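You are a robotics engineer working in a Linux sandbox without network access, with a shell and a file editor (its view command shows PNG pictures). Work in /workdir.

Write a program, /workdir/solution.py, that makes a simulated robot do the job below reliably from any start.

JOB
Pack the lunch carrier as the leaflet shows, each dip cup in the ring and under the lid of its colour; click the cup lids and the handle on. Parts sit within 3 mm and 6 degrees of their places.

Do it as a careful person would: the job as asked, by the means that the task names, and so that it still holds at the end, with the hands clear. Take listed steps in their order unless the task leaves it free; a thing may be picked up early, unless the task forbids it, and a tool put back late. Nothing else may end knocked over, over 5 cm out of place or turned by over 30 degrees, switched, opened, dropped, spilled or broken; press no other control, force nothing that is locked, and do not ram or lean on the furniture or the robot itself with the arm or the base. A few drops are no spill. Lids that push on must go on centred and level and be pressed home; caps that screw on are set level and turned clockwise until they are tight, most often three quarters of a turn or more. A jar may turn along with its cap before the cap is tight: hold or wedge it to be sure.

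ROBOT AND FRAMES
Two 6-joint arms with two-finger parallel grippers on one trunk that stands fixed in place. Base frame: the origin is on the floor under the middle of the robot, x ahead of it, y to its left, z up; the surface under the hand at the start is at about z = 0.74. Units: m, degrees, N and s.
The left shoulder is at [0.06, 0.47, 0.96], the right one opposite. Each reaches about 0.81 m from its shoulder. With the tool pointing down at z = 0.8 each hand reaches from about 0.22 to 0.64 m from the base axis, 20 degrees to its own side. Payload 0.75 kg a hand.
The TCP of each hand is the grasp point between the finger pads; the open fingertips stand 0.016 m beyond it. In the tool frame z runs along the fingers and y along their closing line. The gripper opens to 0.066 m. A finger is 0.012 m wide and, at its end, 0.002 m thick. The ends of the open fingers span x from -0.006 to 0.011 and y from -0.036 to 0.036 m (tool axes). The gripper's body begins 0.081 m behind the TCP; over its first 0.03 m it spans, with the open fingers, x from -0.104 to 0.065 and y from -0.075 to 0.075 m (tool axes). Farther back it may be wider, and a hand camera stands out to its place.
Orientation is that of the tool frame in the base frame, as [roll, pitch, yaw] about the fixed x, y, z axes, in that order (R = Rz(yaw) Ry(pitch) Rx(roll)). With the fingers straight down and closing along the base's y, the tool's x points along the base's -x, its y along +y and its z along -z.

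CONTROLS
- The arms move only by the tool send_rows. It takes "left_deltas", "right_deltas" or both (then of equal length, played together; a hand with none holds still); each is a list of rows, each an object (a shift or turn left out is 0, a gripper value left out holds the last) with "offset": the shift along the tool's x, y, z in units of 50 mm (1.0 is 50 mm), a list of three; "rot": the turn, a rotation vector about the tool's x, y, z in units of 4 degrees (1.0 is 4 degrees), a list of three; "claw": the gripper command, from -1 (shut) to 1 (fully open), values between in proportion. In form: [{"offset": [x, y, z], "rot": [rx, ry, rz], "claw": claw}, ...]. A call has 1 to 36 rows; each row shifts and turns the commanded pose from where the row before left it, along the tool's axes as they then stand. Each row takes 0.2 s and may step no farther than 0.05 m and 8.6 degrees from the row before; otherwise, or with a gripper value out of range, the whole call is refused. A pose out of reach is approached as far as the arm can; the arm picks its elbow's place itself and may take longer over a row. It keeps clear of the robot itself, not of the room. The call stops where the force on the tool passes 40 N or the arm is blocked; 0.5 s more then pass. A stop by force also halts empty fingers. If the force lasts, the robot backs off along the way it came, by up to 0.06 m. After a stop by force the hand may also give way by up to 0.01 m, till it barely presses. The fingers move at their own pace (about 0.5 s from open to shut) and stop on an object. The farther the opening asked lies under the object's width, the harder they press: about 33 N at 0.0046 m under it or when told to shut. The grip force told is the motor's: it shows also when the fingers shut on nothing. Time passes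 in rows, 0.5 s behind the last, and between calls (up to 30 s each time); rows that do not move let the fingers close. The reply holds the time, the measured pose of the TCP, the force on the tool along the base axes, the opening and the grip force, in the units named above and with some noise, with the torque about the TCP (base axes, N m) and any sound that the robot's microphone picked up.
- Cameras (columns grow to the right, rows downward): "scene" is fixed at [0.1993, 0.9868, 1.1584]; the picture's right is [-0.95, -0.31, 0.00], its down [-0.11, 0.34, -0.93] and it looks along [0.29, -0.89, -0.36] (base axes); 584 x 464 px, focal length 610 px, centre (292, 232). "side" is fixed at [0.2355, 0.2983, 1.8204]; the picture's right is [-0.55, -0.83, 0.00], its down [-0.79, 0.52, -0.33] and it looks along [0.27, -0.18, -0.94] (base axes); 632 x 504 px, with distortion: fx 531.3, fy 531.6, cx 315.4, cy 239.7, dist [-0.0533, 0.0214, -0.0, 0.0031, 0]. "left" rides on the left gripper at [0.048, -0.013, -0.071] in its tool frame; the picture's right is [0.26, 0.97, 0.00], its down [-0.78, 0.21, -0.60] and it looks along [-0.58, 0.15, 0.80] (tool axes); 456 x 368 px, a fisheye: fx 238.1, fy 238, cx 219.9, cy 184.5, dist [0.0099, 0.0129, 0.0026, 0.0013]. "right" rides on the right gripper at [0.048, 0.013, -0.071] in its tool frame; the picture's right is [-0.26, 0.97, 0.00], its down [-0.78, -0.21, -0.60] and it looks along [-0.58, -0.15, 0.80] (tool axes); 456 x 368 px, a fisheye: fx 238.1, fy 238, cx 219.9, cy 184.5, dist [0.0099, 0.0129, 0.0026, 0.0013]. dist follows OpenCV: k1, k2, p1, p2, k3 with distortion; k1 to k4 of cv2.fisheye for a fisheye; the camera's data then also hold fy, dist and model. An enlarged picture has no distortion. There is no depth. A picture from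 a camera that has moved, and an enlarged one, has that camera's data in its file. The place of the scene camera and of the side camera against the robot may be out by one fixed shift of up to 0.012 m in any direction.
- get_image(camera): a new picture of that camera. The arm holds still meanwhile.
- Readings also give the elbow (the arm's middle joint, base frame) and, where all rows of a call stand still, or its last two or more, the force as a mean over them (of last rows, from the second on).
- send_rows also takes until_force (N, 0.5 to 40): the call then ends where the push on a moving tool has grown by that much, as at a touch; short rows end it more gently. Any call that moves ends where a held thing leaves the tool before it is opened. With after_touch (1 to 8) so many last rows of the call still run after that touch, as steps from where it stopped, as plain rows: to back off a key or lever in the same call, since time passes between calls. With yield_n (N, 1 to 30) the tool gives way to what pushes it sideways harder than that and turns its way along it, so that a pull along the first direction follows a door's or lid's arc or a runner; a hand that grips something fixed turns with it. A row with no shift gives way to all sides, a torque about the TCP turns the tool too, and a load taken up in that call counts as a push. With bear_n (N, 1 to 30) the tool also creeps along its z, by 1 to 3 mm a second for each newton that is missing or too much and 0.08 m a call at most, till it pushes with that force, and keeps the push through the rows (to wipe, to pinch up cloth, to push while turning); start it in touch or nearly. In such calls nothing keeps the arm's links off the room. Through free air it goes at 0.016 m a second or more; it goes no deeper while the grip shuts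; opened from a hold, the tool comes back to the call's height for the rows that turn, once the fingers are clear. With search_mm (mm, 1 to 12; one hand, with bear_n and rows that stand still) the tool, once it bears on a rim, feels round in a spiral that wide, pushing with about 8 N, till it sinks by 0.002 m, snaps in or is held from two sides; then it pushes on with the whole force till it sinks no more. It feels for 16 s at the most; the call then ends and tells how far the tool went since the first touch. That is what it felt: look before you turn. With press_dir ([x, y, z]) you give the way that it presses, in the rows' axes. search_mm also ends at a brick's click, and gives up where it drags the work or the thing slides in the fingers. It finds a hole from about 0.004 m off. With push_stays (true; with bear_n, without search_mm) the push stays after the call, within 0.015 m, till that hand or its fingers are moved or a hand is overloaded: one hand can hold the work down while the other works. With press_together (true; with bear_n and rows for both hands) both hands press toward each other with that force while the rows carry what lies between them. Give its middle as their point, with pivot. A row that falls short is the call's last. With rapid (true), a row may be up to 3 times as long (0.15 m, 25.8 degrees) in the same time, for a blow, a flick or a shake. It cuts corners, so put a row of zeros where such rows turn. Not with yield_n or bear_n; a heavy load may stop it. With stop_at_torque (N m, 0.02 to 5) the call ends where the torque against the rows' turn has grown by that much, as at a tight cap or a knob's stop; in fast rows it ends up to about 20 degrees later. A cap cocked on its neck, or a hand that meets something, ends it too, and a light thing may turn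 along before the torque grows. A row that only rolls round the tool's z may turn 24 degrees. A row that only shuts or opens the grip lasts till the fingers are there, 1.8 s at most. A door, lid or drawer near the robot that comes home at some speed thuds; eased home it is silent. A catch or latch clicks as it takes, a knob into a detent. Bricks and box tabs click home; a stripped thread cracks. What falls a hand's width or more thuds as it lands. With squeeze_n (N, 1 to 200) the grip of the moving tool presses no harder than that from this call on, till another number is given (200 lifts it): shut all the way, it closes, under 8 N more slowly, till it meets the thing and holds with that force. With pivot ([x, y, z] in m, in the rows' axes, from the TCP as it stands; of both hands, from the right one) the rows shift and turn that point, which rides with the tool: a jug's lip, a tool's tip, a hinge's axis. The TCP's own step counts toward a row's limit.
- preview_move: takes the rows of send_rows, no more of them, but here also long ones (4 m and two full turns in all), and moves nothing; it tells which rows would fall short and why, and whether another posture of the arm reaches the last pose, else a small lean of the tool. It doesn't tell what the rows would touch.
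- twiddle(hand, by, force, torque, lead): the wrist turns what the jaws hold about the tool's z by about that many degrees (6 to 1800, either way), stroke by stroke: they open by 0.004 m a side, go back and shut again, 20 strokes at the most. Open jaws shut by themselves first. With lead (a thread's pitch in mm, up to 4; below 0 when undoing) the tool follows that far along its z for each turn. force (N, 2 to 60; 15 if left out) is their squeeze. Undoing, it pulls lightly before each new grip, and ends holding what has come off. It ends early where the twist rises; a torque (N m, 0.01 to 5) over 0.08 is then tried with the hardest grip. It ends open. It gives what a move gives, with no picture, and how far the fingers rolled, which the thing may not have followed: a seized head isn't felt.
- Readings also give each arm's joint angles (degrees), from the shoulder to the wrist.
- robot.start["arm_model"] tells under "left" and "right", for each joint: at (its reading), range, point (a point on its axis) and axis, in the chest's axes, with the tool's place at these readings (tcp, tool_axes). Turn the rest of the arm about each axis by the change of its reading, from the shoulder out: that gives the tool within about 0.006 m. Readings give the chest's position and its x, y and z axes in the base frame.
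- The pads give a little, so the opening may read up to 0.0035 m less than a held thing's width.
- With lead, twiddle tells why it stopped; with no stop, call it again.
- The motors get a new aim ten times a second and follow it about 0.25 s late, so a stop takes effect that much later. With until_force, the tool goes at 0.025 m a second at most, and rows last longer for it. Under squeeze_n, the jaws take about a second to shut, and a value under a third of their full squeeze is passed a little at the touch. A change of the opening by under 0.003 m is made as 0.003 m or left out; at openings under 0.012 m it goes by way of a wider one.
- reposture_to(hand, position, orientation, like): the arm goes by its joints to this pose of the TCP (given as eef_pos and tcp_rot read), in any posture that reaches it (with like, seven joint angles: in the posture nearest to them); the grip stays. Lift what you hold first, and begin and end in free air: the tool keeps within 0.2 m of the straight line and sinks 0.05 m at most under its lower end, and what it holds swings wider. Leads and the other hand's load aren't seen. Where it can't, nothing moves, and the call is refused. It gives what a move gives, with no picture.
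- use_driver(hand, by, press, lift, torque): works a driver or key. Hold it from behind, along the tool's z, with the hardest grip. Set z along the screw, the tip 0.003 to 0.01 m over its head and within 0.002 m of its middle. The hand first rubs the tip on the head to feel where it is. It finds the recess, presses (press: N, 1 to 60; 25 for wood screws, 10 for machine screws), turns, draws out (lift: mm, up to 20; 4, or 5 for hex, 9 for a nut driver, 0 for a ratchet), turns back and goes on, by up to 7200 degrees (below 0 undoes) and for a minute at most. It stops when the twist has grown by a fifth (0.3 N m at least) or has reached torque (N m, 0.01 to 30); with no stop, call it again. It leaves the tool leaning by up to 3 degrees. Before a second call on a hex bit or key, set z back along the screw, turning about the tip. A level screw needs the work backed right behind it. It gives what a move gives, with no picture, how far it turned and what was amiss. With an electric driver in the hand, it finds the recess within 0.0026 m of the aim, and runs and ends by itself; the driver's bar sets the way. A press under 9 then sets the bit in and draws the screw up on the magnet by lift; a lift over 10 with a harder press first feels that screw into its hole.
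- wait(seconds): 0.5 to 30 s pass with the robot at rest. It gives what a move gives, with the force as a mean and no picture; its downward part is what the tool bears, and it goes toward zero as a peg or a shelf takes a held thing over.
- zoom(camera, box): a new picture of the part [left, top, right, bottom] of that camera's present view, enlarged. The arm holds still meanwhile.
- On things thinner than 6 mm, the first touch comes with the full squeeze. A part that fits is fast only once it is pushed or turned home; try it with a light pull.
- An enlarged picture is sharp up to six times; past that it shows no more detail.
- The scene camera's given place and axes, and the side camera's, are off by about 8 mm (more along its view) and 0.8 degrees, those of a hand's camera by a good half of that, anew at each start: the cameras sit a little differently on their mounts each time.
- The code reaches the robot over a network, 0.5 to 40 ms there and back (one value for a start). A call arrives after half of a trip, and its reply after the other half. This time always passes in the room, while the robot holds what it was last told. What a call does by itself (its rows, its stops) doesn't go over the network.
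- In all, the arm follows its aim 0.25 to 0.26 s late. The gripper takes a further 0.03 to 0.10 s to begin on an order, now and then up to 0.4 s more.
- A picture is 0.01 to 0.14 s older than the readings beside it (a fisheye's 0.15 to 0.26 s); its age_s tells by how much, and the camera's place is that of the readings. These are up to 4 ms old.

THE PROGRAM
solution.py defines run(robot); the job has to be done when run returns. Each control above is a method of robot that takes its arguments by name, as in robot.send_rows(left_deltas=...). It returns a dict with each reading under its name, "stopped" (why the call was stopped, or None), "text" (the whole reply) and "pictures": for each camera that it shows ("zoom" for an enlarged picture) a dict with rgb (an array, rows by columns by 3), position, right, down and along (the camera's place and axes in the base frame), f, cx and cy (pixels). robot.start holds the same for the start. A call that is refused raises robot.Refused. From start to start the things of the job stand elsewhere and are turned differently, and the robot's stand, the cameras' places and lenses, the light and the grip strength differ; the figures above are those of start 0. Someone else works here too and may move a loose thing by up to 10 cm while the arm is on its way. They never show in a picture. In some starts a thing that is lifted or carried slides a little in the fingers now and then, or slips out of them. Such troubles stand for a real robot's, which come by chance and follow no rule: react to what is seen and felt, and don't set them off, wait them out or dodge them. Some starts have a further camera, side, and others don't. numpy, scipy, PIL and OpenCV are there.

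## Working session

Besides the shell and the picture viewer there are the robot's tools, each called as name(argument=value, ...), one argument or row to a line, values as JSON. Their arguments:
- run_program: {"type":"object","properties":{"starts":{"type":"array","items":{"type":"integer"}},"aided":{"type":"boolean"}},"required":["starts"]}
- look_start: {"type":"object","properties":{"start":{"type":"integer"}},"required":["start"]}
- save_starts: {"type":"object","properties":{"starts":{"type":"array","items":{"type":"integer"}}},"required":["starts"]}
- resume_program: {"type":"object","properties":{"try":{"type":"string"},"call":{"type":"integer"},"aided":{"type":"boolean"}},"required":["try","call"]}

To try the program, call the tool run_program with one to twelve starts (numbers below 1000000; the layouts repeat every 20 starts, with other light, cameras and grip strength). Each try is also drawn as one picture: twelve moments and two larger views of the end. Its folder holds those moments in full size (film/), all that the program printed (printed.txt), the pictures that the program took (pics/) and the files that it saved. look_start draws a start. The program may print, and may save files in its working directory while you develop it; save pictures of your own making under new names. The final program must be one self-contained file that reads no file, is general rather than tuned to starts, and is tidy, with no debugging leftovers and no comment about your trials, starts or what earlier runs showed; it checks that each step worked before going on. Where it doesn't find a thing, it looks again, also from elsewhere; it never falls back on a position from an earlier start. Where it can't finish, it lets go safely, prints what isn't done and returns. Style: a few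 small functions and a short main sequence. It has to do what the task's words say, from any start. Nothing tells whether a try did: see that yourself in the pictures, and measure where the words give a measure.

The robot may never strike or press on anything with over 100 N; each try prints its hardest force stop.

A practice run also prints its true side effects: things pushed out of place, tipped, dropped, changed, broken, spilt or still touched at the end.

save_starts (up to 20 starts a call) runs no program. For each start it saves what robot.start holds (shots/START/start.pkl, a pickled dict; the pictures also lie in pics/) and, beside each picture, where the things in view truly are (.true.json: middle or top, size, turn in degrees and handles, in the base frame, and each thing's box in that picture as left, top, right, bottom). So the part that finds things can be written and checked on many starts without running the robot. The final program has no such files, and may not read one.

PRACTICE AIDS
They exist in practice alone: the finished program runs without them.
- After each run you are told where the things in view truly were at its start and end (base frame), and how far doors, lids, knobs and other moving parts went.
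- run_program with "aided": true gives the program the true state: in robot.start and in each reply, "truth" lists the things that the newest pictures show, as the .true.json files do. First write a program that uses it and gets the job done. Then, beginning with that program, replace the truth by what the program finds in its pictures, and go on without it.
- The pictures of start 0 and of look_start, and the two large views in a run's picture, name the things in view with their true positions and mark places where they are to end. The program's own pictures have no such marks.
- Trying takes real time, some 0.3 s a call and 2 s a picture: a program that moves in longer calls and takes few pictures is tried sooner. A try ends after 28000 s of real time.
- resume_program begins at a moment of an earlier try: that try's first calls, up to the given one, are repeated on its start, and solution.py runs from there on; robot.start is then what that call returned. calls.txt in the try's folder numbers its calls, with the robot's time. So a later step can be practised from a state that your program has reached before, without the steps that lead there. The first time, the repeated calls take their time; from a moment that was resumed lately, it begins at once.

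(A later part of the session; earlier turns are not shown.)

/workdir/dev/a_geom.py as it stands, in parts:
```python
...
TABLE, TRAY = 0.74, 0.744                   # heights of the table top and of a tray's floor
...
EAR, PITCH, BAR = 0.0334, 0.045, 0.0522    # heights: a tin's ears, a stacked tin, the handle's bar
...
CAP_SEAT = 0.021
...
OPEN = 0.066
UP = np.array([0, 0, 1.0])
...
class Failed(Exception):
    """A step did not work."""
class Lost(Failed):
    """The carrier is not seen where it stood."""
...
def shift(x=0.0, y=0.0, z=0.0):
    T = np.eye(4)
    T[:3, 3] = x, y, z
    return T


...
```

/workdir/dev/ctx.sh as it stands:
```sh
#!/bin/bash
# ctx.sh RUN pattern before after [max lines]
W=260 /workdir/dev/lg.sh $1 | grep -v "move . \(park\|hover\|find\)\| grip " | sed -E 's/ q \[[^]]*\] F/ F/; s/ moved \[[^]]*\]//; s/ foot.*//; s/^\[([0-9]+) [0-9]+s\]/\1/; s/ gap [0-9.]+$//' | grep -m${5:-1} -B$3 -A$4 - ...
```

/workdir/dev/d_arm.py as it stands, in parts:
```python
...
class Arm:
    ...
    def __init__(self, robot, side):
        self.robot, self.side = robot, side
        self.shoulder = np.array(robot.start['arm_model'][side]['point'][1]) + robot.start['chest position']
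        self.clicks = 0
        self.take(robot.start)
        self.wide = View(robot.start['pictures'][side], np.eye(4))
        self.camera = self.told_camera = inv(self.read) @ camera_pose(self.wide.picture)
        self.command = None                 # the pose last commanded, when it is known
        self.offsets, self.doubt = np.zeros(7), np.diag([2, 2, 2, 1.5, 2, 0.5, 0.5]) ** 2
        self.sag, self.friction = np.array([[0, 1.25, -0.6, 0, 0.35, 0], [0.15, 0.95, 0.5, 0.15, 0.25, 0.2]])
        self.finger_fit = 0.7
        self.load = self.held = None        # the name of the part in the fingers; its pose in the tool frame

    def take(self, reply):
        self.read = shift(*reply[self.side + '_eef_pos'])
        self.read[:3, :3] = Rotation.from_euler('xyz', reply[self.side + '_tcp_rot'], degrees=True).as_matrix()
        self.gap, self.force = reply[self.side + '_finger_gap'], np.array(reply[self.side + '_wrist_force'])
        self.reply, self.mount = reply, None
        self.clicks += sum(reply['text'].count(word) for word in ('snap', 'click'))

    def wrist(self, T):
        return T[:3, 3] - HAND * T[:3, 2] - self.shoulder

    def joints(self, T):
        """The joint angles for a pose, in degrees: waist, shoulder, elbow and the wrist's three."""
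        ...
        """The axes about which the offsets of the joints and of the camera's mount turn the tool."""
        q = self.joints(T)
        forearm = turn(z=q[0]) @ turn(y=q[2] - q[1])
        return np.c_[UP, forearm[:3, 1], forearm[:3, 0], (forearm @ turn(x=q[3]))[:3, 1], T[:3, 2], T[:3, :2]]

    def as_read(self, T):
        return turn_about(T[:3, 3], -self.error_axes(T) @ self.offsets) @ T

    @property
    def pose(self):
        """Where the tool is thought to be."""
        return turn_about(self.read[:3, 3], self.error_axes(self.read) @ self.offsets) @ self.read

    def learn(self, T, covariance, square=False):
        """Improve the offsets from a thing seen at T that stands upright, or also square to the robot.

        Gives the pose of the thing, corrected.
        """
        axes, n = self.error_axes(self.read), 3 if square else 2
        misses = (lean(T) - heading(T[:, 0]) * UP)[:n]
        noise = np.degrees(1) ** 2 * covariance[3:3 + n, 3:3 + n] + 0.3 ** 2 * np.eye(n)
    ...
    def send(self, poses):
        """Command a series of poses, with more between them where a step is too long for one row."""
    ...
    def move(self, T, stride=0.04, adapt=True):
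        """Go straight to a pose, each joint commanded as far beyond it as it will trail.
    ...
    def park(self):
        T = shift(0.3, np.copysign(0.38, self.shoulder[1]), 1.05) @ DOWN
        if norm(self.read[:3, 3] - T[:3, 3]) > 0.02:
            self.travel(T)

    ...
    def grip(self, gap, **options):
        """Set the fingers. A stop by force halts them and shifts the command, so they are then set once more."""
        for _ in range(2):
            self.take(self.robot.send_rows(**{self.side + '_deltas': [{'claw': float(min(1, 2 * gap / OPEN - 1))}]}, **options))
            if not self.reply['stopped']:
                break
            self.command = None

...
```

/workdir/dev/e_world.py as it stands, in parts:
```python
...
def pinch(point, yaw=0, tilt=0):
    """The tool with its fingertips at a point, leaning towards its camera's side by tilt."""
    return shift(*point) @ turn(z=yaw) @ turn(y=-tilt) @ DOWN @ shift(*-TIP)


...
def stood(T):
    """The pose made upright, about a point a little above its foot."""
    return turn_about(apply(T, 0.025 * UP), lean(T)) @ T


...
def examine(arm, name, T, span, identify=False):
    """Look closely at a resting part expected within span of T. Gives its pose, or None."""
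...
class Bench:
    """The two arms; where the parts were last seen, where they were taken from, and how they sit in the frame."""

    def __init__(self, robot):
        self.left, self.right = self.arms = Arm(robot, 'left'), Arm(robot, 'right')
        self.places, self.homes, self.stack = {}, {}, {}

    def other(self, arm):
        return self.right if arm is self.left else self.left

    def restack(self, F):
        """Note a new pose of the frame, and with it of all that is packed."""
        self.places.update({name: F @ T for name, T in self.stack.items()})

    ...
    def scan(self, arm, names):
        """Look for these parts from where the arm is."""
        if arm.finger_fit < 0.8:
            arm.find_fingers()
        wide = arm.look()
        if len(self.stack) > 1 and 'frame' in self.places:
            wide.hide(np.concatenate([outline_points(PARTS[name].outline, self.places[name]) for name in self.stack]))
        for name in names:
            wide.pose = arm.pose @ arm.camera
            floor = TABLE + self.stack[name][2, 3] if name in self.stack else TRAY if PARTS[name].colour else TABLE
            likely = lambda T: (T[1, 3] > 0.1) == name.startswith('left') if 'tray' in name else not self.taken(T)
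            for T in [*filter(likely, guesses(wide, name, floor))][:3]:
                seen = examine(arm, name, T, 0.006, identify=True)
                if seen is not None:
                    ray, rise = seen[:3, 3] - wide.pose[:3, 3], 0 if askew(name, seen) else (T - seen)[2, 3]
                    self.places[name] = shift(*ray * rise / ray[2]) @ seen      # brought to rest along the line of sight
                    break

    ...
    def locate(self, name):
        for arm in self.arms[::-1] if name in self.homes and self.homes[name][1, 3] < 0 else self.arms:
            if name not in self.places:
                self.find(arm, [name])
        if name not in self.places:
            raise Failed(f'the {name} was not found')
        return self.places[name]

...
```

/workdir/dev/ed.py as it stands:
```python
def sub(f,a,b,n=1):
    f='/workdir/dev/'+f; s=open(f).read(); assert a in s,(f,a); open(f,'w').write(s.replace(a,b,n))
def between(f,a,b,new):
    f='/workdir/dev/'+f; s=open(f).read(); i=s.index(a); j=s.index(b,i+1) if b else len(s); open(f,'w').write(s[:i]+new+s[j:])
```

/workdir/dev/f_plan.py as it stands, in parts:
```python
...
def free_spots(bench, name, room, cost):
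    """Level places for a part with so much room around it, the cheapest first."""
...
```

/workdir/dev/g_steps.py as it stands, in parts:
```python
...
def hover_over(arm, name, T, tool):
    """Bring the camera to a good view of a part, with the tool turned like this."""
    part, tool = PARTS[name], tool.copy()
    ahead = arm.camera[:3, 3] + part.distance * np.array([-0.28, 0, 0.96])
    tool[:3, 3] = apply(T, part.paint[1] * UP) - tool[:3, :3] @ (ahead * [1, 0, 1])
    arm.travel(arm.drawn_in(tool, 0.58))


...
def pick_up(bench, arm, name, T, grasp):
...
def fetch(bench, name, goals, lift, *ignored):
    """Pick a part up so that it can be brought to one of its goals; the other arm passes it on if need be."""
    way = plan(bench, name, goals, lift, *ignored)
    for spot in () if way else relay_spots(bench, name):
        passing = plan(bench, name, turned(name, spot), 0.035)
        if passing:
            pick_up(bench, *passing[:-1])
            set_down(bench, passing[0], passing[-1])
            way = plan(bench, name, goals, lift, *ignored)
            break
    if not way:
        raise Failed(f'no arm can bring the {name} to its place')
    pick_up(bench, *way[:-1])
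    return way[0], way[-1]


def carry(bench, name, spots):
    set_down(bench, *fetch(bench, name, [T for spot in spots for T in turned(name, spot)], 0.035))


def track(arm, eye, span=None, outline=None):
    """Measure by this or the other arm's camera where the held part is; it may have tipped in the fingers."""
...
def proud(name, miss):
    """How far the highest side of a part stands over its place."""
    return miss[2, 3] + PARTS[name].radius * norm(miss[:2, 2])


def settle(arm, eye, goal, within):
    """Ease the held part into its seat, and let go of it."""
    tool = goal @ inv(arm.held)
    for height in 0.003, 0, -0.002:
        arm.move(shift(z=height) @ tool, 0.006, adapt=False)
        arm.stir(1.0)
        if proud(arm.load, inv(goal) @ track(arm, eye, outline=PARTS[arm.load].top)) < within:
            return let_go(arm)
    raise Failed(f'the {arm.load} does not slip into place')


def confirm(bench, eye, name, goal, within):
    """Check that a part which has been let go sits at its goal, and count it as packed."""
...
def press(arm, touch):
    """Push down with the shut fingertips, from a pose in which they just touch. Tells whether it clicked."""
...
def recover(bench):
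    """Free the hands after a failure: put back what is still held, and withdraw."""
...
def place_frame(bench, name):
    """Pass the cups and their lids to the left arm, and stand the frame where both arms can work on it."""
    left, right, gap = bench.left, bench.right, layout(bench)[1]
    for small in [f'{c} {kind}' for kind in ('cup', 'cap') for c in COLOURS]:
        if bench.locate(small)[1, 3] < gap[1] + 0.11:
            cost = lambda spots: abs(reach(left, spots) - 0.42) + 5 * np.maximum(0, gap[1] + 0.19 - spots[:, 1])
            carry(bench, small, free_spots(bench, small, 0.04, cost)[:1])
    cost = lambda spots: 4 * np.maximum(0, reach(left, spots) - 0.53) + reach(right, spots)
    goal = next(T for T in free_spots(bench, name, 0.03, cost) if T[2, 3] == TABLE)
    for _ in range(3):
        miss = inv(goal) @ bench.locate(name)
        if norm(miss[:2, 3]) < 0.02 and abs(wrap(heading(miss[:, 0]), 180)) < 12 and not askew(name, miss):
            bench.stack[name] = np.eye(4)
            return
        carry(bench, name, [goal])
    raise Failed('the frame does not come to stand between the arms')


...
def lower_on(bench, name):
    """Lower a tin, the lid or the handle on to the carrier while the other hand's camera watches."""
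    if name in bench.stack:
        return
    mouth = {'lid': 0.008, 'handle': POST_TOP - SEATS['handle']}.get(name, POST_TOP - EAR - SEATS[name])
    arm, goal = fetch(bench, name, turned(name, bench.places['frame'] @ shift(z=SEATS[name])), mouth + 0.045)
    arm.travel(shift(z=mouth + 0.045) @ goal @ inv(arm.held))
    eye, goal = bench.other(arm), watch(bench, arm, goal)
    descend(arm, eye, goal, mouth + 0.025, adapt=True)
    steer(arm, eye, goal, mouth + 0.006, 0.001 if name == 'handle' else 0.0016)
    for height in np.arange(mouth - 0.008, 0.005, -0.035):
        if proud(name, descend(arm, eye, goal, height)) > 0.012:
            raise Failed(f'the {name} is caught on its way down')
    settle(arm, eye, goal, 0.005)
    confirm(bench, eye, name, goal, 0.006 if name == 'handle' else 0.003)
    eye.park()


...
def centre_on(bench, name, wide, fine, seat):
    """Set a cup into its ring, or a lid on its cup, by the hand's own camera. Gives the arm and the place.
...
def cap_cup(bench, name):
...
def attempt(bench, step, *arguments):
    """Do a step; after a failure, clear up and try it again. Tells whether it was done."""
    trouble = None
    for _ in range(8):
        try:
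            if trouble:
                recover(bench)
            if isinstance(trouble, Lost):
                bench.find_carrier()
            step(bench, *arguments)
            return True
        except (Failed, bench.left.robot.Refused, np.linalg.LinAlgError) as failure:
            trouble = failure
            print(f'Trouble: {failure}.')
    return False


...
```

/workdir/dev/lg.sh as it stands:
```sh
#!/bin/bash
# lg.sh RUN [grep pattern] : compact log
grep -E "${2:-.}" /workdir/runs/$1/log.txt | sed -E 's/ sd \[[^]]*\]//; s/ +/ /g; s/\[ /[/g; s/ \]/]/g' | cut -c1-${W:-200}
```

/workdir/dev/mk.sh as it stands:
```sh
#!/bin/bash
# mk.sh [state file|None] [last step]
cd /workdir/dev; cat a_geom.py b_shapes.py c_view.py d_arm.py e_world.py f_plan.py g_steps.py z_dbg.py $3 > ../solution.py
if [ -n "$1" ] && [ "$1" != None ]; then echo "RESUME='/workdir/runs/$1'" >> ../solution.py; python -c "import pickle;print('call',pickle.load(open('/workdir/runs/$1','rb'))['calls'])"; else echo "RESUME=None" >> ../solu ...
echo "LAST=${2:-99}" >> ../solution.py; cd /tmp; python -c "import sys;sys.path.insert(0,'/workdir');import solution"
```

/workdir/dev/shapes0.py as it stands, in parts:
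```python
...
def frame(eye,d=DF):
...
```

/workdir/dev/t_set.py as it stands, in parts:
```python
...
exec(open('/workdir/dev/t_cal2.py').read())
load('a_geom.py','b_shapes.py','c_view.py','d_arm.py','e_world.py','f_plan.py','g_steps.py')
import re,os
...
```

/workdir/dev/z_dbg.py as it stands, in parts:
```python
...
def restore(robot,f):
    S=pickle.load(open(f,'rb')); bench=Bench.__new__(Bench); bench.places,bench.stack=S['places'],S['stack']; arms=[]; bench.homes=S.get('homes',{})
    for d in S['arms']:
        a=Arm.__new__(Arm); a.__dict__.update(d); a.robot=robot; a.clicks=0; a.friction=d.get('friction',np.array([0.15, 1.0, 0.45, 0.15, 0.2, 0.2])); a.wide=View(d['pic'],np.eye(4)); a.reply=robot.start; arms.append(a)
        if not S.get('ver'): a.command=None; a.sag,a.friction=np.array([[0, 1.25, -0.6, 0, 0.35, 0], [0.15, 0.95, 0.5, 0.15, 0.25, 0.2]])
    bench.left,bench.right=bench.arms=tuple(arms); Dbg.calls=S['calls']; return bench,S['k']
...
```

```bash
cd /workdir/dev; ./ctx.sh 039_start38 "STEP 12" 16 0 1; for d in ../runs/03[6-9]_*; do grep -E "confirm<confirm lid" $d/log.txt | tail -1| sed -E 's/.* q ([0-9.]+) .*true/\1 true/; s/ +/ /g' | tr '\n' ' '; grep "CONFIRM lid" $d/log.txt | tail -1 | sed -E 's/.*lid//; s/ +/ /g'; done
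```

```text
503 move l watch to [217.9 203.1 1020.] miss [1. -0.9 3.3] 1.0deg F [-3.9 8.2 -3.6]
504 move l watch to [217.9 203.1 977.] miss [0.2 -0.4 0.6] 0.6deg F [-0.5 -1.8 6.3]
505 fit#148 track<watch lid q 0.76 [306.4 18.5 921.1] yaw 62.7 lean [1.3 -0.8] | true [306. 28. 939.] yaw 111.0 tilt 1
506 fit#149 see_past<watch frame q 0.60 [302.2 26.6 738.8] yaw -177.1 lean [0.2 -1.] | true [305. 34. 824.] yaw -177.0 tilt 0
507 fit#150 track<watch lid q 0.78 [306.6 18.5 923.2] yaw 68.1 lean [1.2 -0.1] | true [307. 28. 939.] yaw 111.0 tilt 1
508 move r descend to [303.9 32.1 954.1] miss [0.6 -0.5 -0.6] 0.1deg F [2.7 2.6 2.8]
509 fit#151 track<descend lid q 0.75 [305.6 27. 912.2] yaw 62.7 lean [0.2 0.] | true [305. 36. 929.] yaw 106.0 tilt 0
509 MISS lid h 33 [0.6 -0.7 -2.3] [-0.1 0.2 0.]
510 move r descend to [303.6 31.2 936.8] miss [0.9 -0. 0.7] 0.1deg F [0.9 2.5 2.9]
511 fit#152 track<descend lid q 0.71 [305.4 27.5 896.] yaw 62.9 lean [-0.2 -0.] | true [305. 36. 912.] yaw 105.0 tilt 0
511 MISS lid h 14 [1. -0.4 0.5] [0.2 -0.2 0.1]
512 move r lower_on to [303.7 30.7 926.] miss [0.7 -0.5 0.8] 0.3deg F [1.6 -0.8 4.3]
514 fit#153 track<lower_on lid q 0.74 [303.4 26.4 880.7] yaw 62.4 lean [1.5 0.3] | true [303. 34. 898.] yaw 105.0 tilt 0
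516 move r let_go to [297.3 22.3 971.] miss [0.8 0.4 0.1] 0.4deg F [0.5 0.2 -5.9]
517 fit#154 confirm<confirm lid q 0.66 [303.6 25.8 881.1] yaw 62.7 lean [0.4 0.1] | true [303. 34. 898.] yaw 105.0 tilt 0
517 CONFIRM lid [-1.4 0.5 -0.4] [-0.2 0.3 -0.] proud 0.1
519 STEP 12 fit_handle ['handle'] cpu 116
0.73 true [338. 118. 897.] yaw -71.0 tilt 0 foot [0.882, 0.913]  [ 0.4 -0.7 0.2] [ 0.3 -0.4 -0. ] proud 0.7
0.64 true [318. 90. 897.] yaw -57.0 tilt 0 foot [0.882, 0.913]  [1.2 0.5 0.3] [-0.3 0.2 0. ] proud 0.7
0.71 true [407. 49. 897.] yaw -68.0 tilt 0 foot [0.882, 0.913]  [-0.5 1.5 0. ] [-0.3 0.4 -0. ] proud 0.7
0.67 true [314. 64. 897.] yaw -55.0 tilt 0 foot [0.882, 0.913]  [0.7 0.5 0.8] [-0. 0.3 -0. ] proud 1.1
0.72 true [299. 25. 897.] yaw 112.0 tilt 0 foot [0.882, 0.913]  [-2. -1. -0.5] [-0.2 0.4 -0. ] proud -0.0
0.73 true [305. 174. 897.] yaw -87.0 tilt 0 foot [0.882, 0.913]  [ 1.2 -0.5 -0.1] [-0.2 -0.1 -0. ] proud 0.1
0.68 true [313. 139. 897.] yaw -121.0 tilt 0 foot [0.882, 0.913]  [ 1.7 -2. 1. ] [-0.2 0. 0. ] proud 1.3
0.75 true [391. 52. 897.] yaw 63.0 tilt 0 foot [0.882, 0.913]  [1. 0.1 0.4] [ 0.2 0.3 -0. ] proud 0.8
0.74 true [407. 131. 897.] yaw 49.0 tilt 0 foot [0.882, 0.913]  [0.4 1. 0.5] [0.2 0.3 0. ] proud 0.9
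0.63 true [292. 68. 897.] yaw 116.0 tilt 0 foot [0.882, 0.913]  [-0.9 2. 0.4] [-0.1 0.3 -0. ] proud 0.8
0.76 true [411. 137. 897.] yaw -72.0 tilt 0 foot [0.882, 0.913]  [0.1 0.2 0.1] [-0.2 0.1 -0. ] proud 0.4
0.67 true [303. 79. 897.] yaw -66.0 tilt 0 foot [0.882, 0.913]  [-0.4 1.1 0.5] [ 0.1 0.4 -0. ] proud 1.0
0.68 true [411. 76. 897.] yaw -61.0 tilt 0 foot [0.882, 0.913]  [0.8 0.4 0.8] [0.3 0.1 0. ] proud 1.1
0.69 true [320. 11. 897.] yaw -57.0 tilt 0 foot [0.882, 0.913]  [-0.8 -0.6 0. ] [-0.2 0.2 -0. ] proud 0.4
0.73 true [355. 80. 897.] yaw -54.0 tilt 0 foot [0.882, 0.913]  [-0.8 0.4 0.2] [-0.3 0.2 -0. ] proud 0.5
0.73 true [403. 123. 897.] yaw 50.0 tilt 0 foot [0.882, 0.913]  [0.4 0.8 0.2] [0.1 0.3 0. ] proud 0.5
0.73 true [412. 74. 897.] yaw -65.0 tilt 0 foot [0.882, 0.913]  [-1.3 -0.2 0.1] [-0.1 0.4 -0. ] proud 0.5
0.70 true [355. 162. 897.] yaw -73.0 tilt 0 foot [0.882, 0.913]  [ 1.2 -0.3 0.3] [-0.3 0.1 -0. ] proud 0.6
0.72 true [319. 187. 897.] yaw -87.0 tilt 0 foot [0.882, 0.913]  [1.5 0.7 0.9] [-0.3 0.1 -0. ] proud 1.2
0.74 true [358. 103. 897.] yaw -49.0 tilt 0 foot [0.882, 0.913]  [ 0.1 -0. 0. ] [-0.3 0.3 -0. ] proud 0.5
0.73 true [336. 115. 897.] yaw -61.0 tilt 0 foot [0.882, 0.913]  [-0.5 1.3 0.3] [ 0.1 0.4 -0. ] proud 0.8
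0.73 true [407. 127. 897.] yaw -74.0 tilt 0 foot [0.882, 0.913]  [-0.3 1.6 0. ] [-0.3 -0. 0. ] proud 0.3
0.70 true [356. 66. 897.] yaw 124.0 tilt 0 foot [0.882, 0.913]  [-0.1 0. 0.2] [0.2 0.2 0. ] proud 0.5
0.72 true [350. 115. 897.] yaw -55.0 tilt 0 foot [0.882, 0.913]  [ 0.7 -0.1 0.3] [-0.2 0. -0. ] proud 0.5
0.71 true [306. 83. 897.] yaw -46.0 tilt 0 foot [0.882, 0.913]  [-0.9 0.4 0.3] [-0.3 0.2 -0. ] proud 0.7
0.73 true [405. 60. 897.] yaw -57.0 tilt 0 foot [0.882, 0.913]  [-1.5 0.8 0.3] [-0.3 0.2 -0. ] proud 0.7
0.70 true [306. 72. 897.] yaw -57.0 tilt 0 foot [0.882, 0.913]  [-0.9 -1.2 0.6] [-0.1 0.2 -0. ] proud 0.9
0.66 true [303. 34. 898.] yaw 105.0 tilt 0 foot [0.882, 0.913]  [-1.4 0.5 -0.4] [-0.2 0.3 -0. ] proud 0.1
0.73 true [303. 167. 897.] yaw -102.0 tilt 0 foot [0.882, 0.913]  [-0.6 0.5 -0. ] [-0.2 0.5 0. ] proud 0.6
```

```bash
cd /workdir/dev; python - <<'E'
from ed import *
sub('d_arm.py',"        self.clicks = 0\n","        self.clicked = False                # whether a click was heard during the present step\n")
sub('d_arm.py',"        self.clicks += sum(reply['text'].count(word) for word in ('snap', 'click'))","        self.clicked |= any(word in reply['text'] for word in ('snap', 'click'))")
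sub('f_plan.py',"x","x")
sub('g_steps.py',"x","x")
E
grep -n "clicks" *.py | grep -v "^p1_\|^x_\|^e[0-9]"; grep -n "^def \|^# ---" f_plan.py g_steps.py | head -60
```

```text
g_steps.py:167:    clicks = arm.clicks
g_steps.py:171:            if arm.clicks == clicks:
g_steps.py:174:    return arm.clicks > clicks
g_steps.py:307:    clicks = sum(arm.clicks for arm in bench.arms)
g_steps.py:311:        if sum(arm.clicks for arm in bench.arms) > clicks or press(arm, bench.places[name] @ pinch(0.0105 * UP)):
g_steps.py:317:    clicks = sum(arm.clicks for arm in bench.arms)
g_steps.py:319:    if sum(arm.clicks for arm in bench.arms) == clicks:
z_dbg.py:92:        a=Arm.__new__(Arm); a.__dict__.update(d); a.robot=robot; a.clicks=0; a.friction=d.get('friction',np.array([0.15, 1.0, 0.45, 0.15, 0.2, 0.2])); a.wide=View(d['pic'],np.eye(4)); a.reply=robot.start; arms.append(a)
f_plan.py:3:# ---------------------------------------------------------------- planning
f_plan.py:10:def clearance(T, gap, points):
f_plan.py:22:def strain(arm, T, lift, gap, obstacles, least=0.002):
f_plan.py:34:def layout(bench):
f_plan.py:40:def obstacles(bench, *ignored):
f_plan.py:50:def plan(bench, name, goals, lift, *ignored):
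f_plan.py:64:def relay_spots(bench, name):
f_plan.py:74:def free_spots(bench, name, room, cost):
f_plan.py:85:def reach(arm, spots):
f_plan.py:89:def lookout(eye, target, avoided):
g_steps.py:3:# ---------------------------------------------------------------- handling
g_steps.py:5:def hover_over(arm, name, T, tool):
g_steps.py:13:def holds(arm, name):
g_steps.py:20:def pick_up(bench, arm, name, T, grasp):
g_steps.py:48:def let_go(arm):
g_steps.py:54:def set_down(bench, arm, goal):
g_steps.py:68:def fetch(bench, name, goals, lift, *ignored):
g_steps.py:84:def carry(bench, name, spots):
g_steps.py:88:def track(arm, eye, span=None, outline=None):
g_steps.py:106:def see_past(arm, eye, outline, poses, span, tilt):
g_steps.py:117:def descend(arm, eye, goal, height, adapt=False):
g_steps.py:123:def steer(arm, eye, goal, height, within):
g_steps.py:133:def proud(name, miss):
g_steps.py:138:def settle(arm, eye, goal, within):
g_steps.py:149:def confirm(bench, eye, name, goal, within):
g_steps.py:162:def press(arm, touch):
g_steps.py:177:def click_on(bench, name, tips):
g_steps.py:193:def recover(bench):
g_steps.py:205:# ---------------------------------------------------------------- the steps of the leaflet
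g_steps.py:207:def place_frame(bench, name):
g_steps.py:225:def watch(bench, arm, goal):
g_steps.py:238:def lower_on(bench, name):
g_steps.py:256:def find_rings(bench):
g_steps.py:277:def filled_ring_outline(colour, eye):
g_steps.py:281:def centre_on(bench, name, wide, fine, seat):
g_steps.py:301:def seat_cup(bench, name):
g_steps.py:306:def cap_cup(bench, name):
g_steps.py:316:def fit_handle(bench, name):
g_steps.py:328:def attempt(bench, step, *arguments):
g_steps.py:345:def run(robot):
```

```bash
cd /workdir/dev; python - <<'E'
from ed import *
between('g_steps.py',"def press(arm","def recover(",'''def press(arm, touch):
    """Push down with the shut fingertips, from a pose in which they just touch, till it clicks."""
    arm.grip(0, squeeze_n=200)
    arm.move(shift(z=0.02) @ touch)
    arm.move(shift(z=0.008) @ touch, 0.012)
    with suppress(Failed):
        arm.move(touch, 0.01, adapt=False)
        for _ in range(10):
            if not arm.clicked:
                arm.send([shift(z=-0.006) @ arm.command])
    arm.move(shift(z=0.02) @ touch, 0.01)


def click_on(bench, name, tips):
    """Look closely at a part and press it home. One that does not click has to be put on anew."""
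    T = bench.places[name]
    arm, tip = min(product(bench.arms, tips), key=lambda way: 1000 * norm(way[0].wrist(T @ way[1])) + abs(way[0].joints(T @ way[1])[5]))
    bench.other(arm).park()
    arm.grip(OPEN)
    hover_over(arm, name, T, T @ tip)
    T = examine(arm, name, T, 0.008)
    if T is None:
        raise Lost(f'the {name} is not where it was put')
    press(arm, stood(T) @ tip)
    if not arm.clicked:
        del bench.stack[name]
        raise Failed(f'the {name} was not heard to click')


''')
between('g_steps.py',"def cap_cup(","STEPS = ",'''def cap_cup(bench, name):
    if name not in bench.stack and not bench.clicked:
        arm, goal = centre_on(bench, name, filled_ring_outline, cup_top_outline, CAP_SEAT)
        confirm(bench, arm, name, goal, 0.006)
        press(arm, bench.places[name] @ pinch(0.0105 * UP))
    if not bench.clicked:
        click_on(bench, name, [pinch(0.0105 * UP, yaw) for yaw in range(0, 360, 30)])


def fit_handle(bench, name):
    if name not in bench.stack and not bench.clicked:
        lower_on(bench, name)
    if not bench.clicked:
        click_on(bench, name, [pinch((BAR + 0.009) * UP, yaw) for yaw in (90, -90)])


''')
sub('g_steps.py',"""    if name in bench.stack:
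        return
    mouth""","    mouth")
sub('g_steps.py',"        if proud(arm.load, inv(goal) @ track(","        if arm.clicked or proud(arm.load, inv(goal) @ track(")
sub('g_steps.py',"""    trouble = None
    for _ in range(8):""","""    trouble = None
    bench.left.clicked = bench.right.clicked = False
    for _ in range(8):""")
sub('g_steps.py',"np.linalg.LinAlgError) as","LookupError, ValueError) as")
sub('g_steps.py',"goal = next(T for T in free_spots(bench, name, 0.03, cost) if T[2, 3] == TABLE)","goals = [T for T in free_spots(bench, name, 0.03, cost) if T[2, 3] == TABLE]")
sub('g_steps.py',"miss = inv(goal) @ bench.locate(name)","miss = inv(goals[0]) @ bench.locate(name)")
sub('g_steps.py',"carry(bench, name, [goal])","carry(bench, name, goals[:1])")
sub('e_world.py',"""    def restack(self""","""    @property
    def clicked(self):
        return self.left.clicked or self.right.clicked

    def restack(self""")
# a part that was dropped may have fallen into its place
sub('e_world.py','''where the parts were last seen, where they were taken from, and how they sit in the frame."""''','''where the parts were last seen, taken from and bound for, and how they sit in the frame."""''')
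sub('e_world.py',"self.places, self.homes, self.stack = {}, {}, {}","self.places, self.homes, self.goals, self.stack = {}, {}, {}, {}")
sub('e_world.py',"[:3]:\n                seen","[:3] + self.goals.get(name, []):\n                seen")
sub('e_world.py','''"""Look for these parts from where the arm is."""''','''"""Look for these parts from where the arm is; one that was dropped may also have fallen into its place."""''')
sub('g_steps.py',"""    pick_up(bench, *way[:-1])
    return""","""    pick_up(bench, *way[:-1])
    bench.goals[name] = way[-1:]
    return""")
sub('z_dbg.py',"bench.homes=S.get('homes',{})","bench.homes=S.get('homes',{}); bench.goals={}")
sub('z_dbg.py',"a.clicks=0;","a.clicked=False; a.mount=None;")
E
./mk.sh
```

```text
(no output)
```

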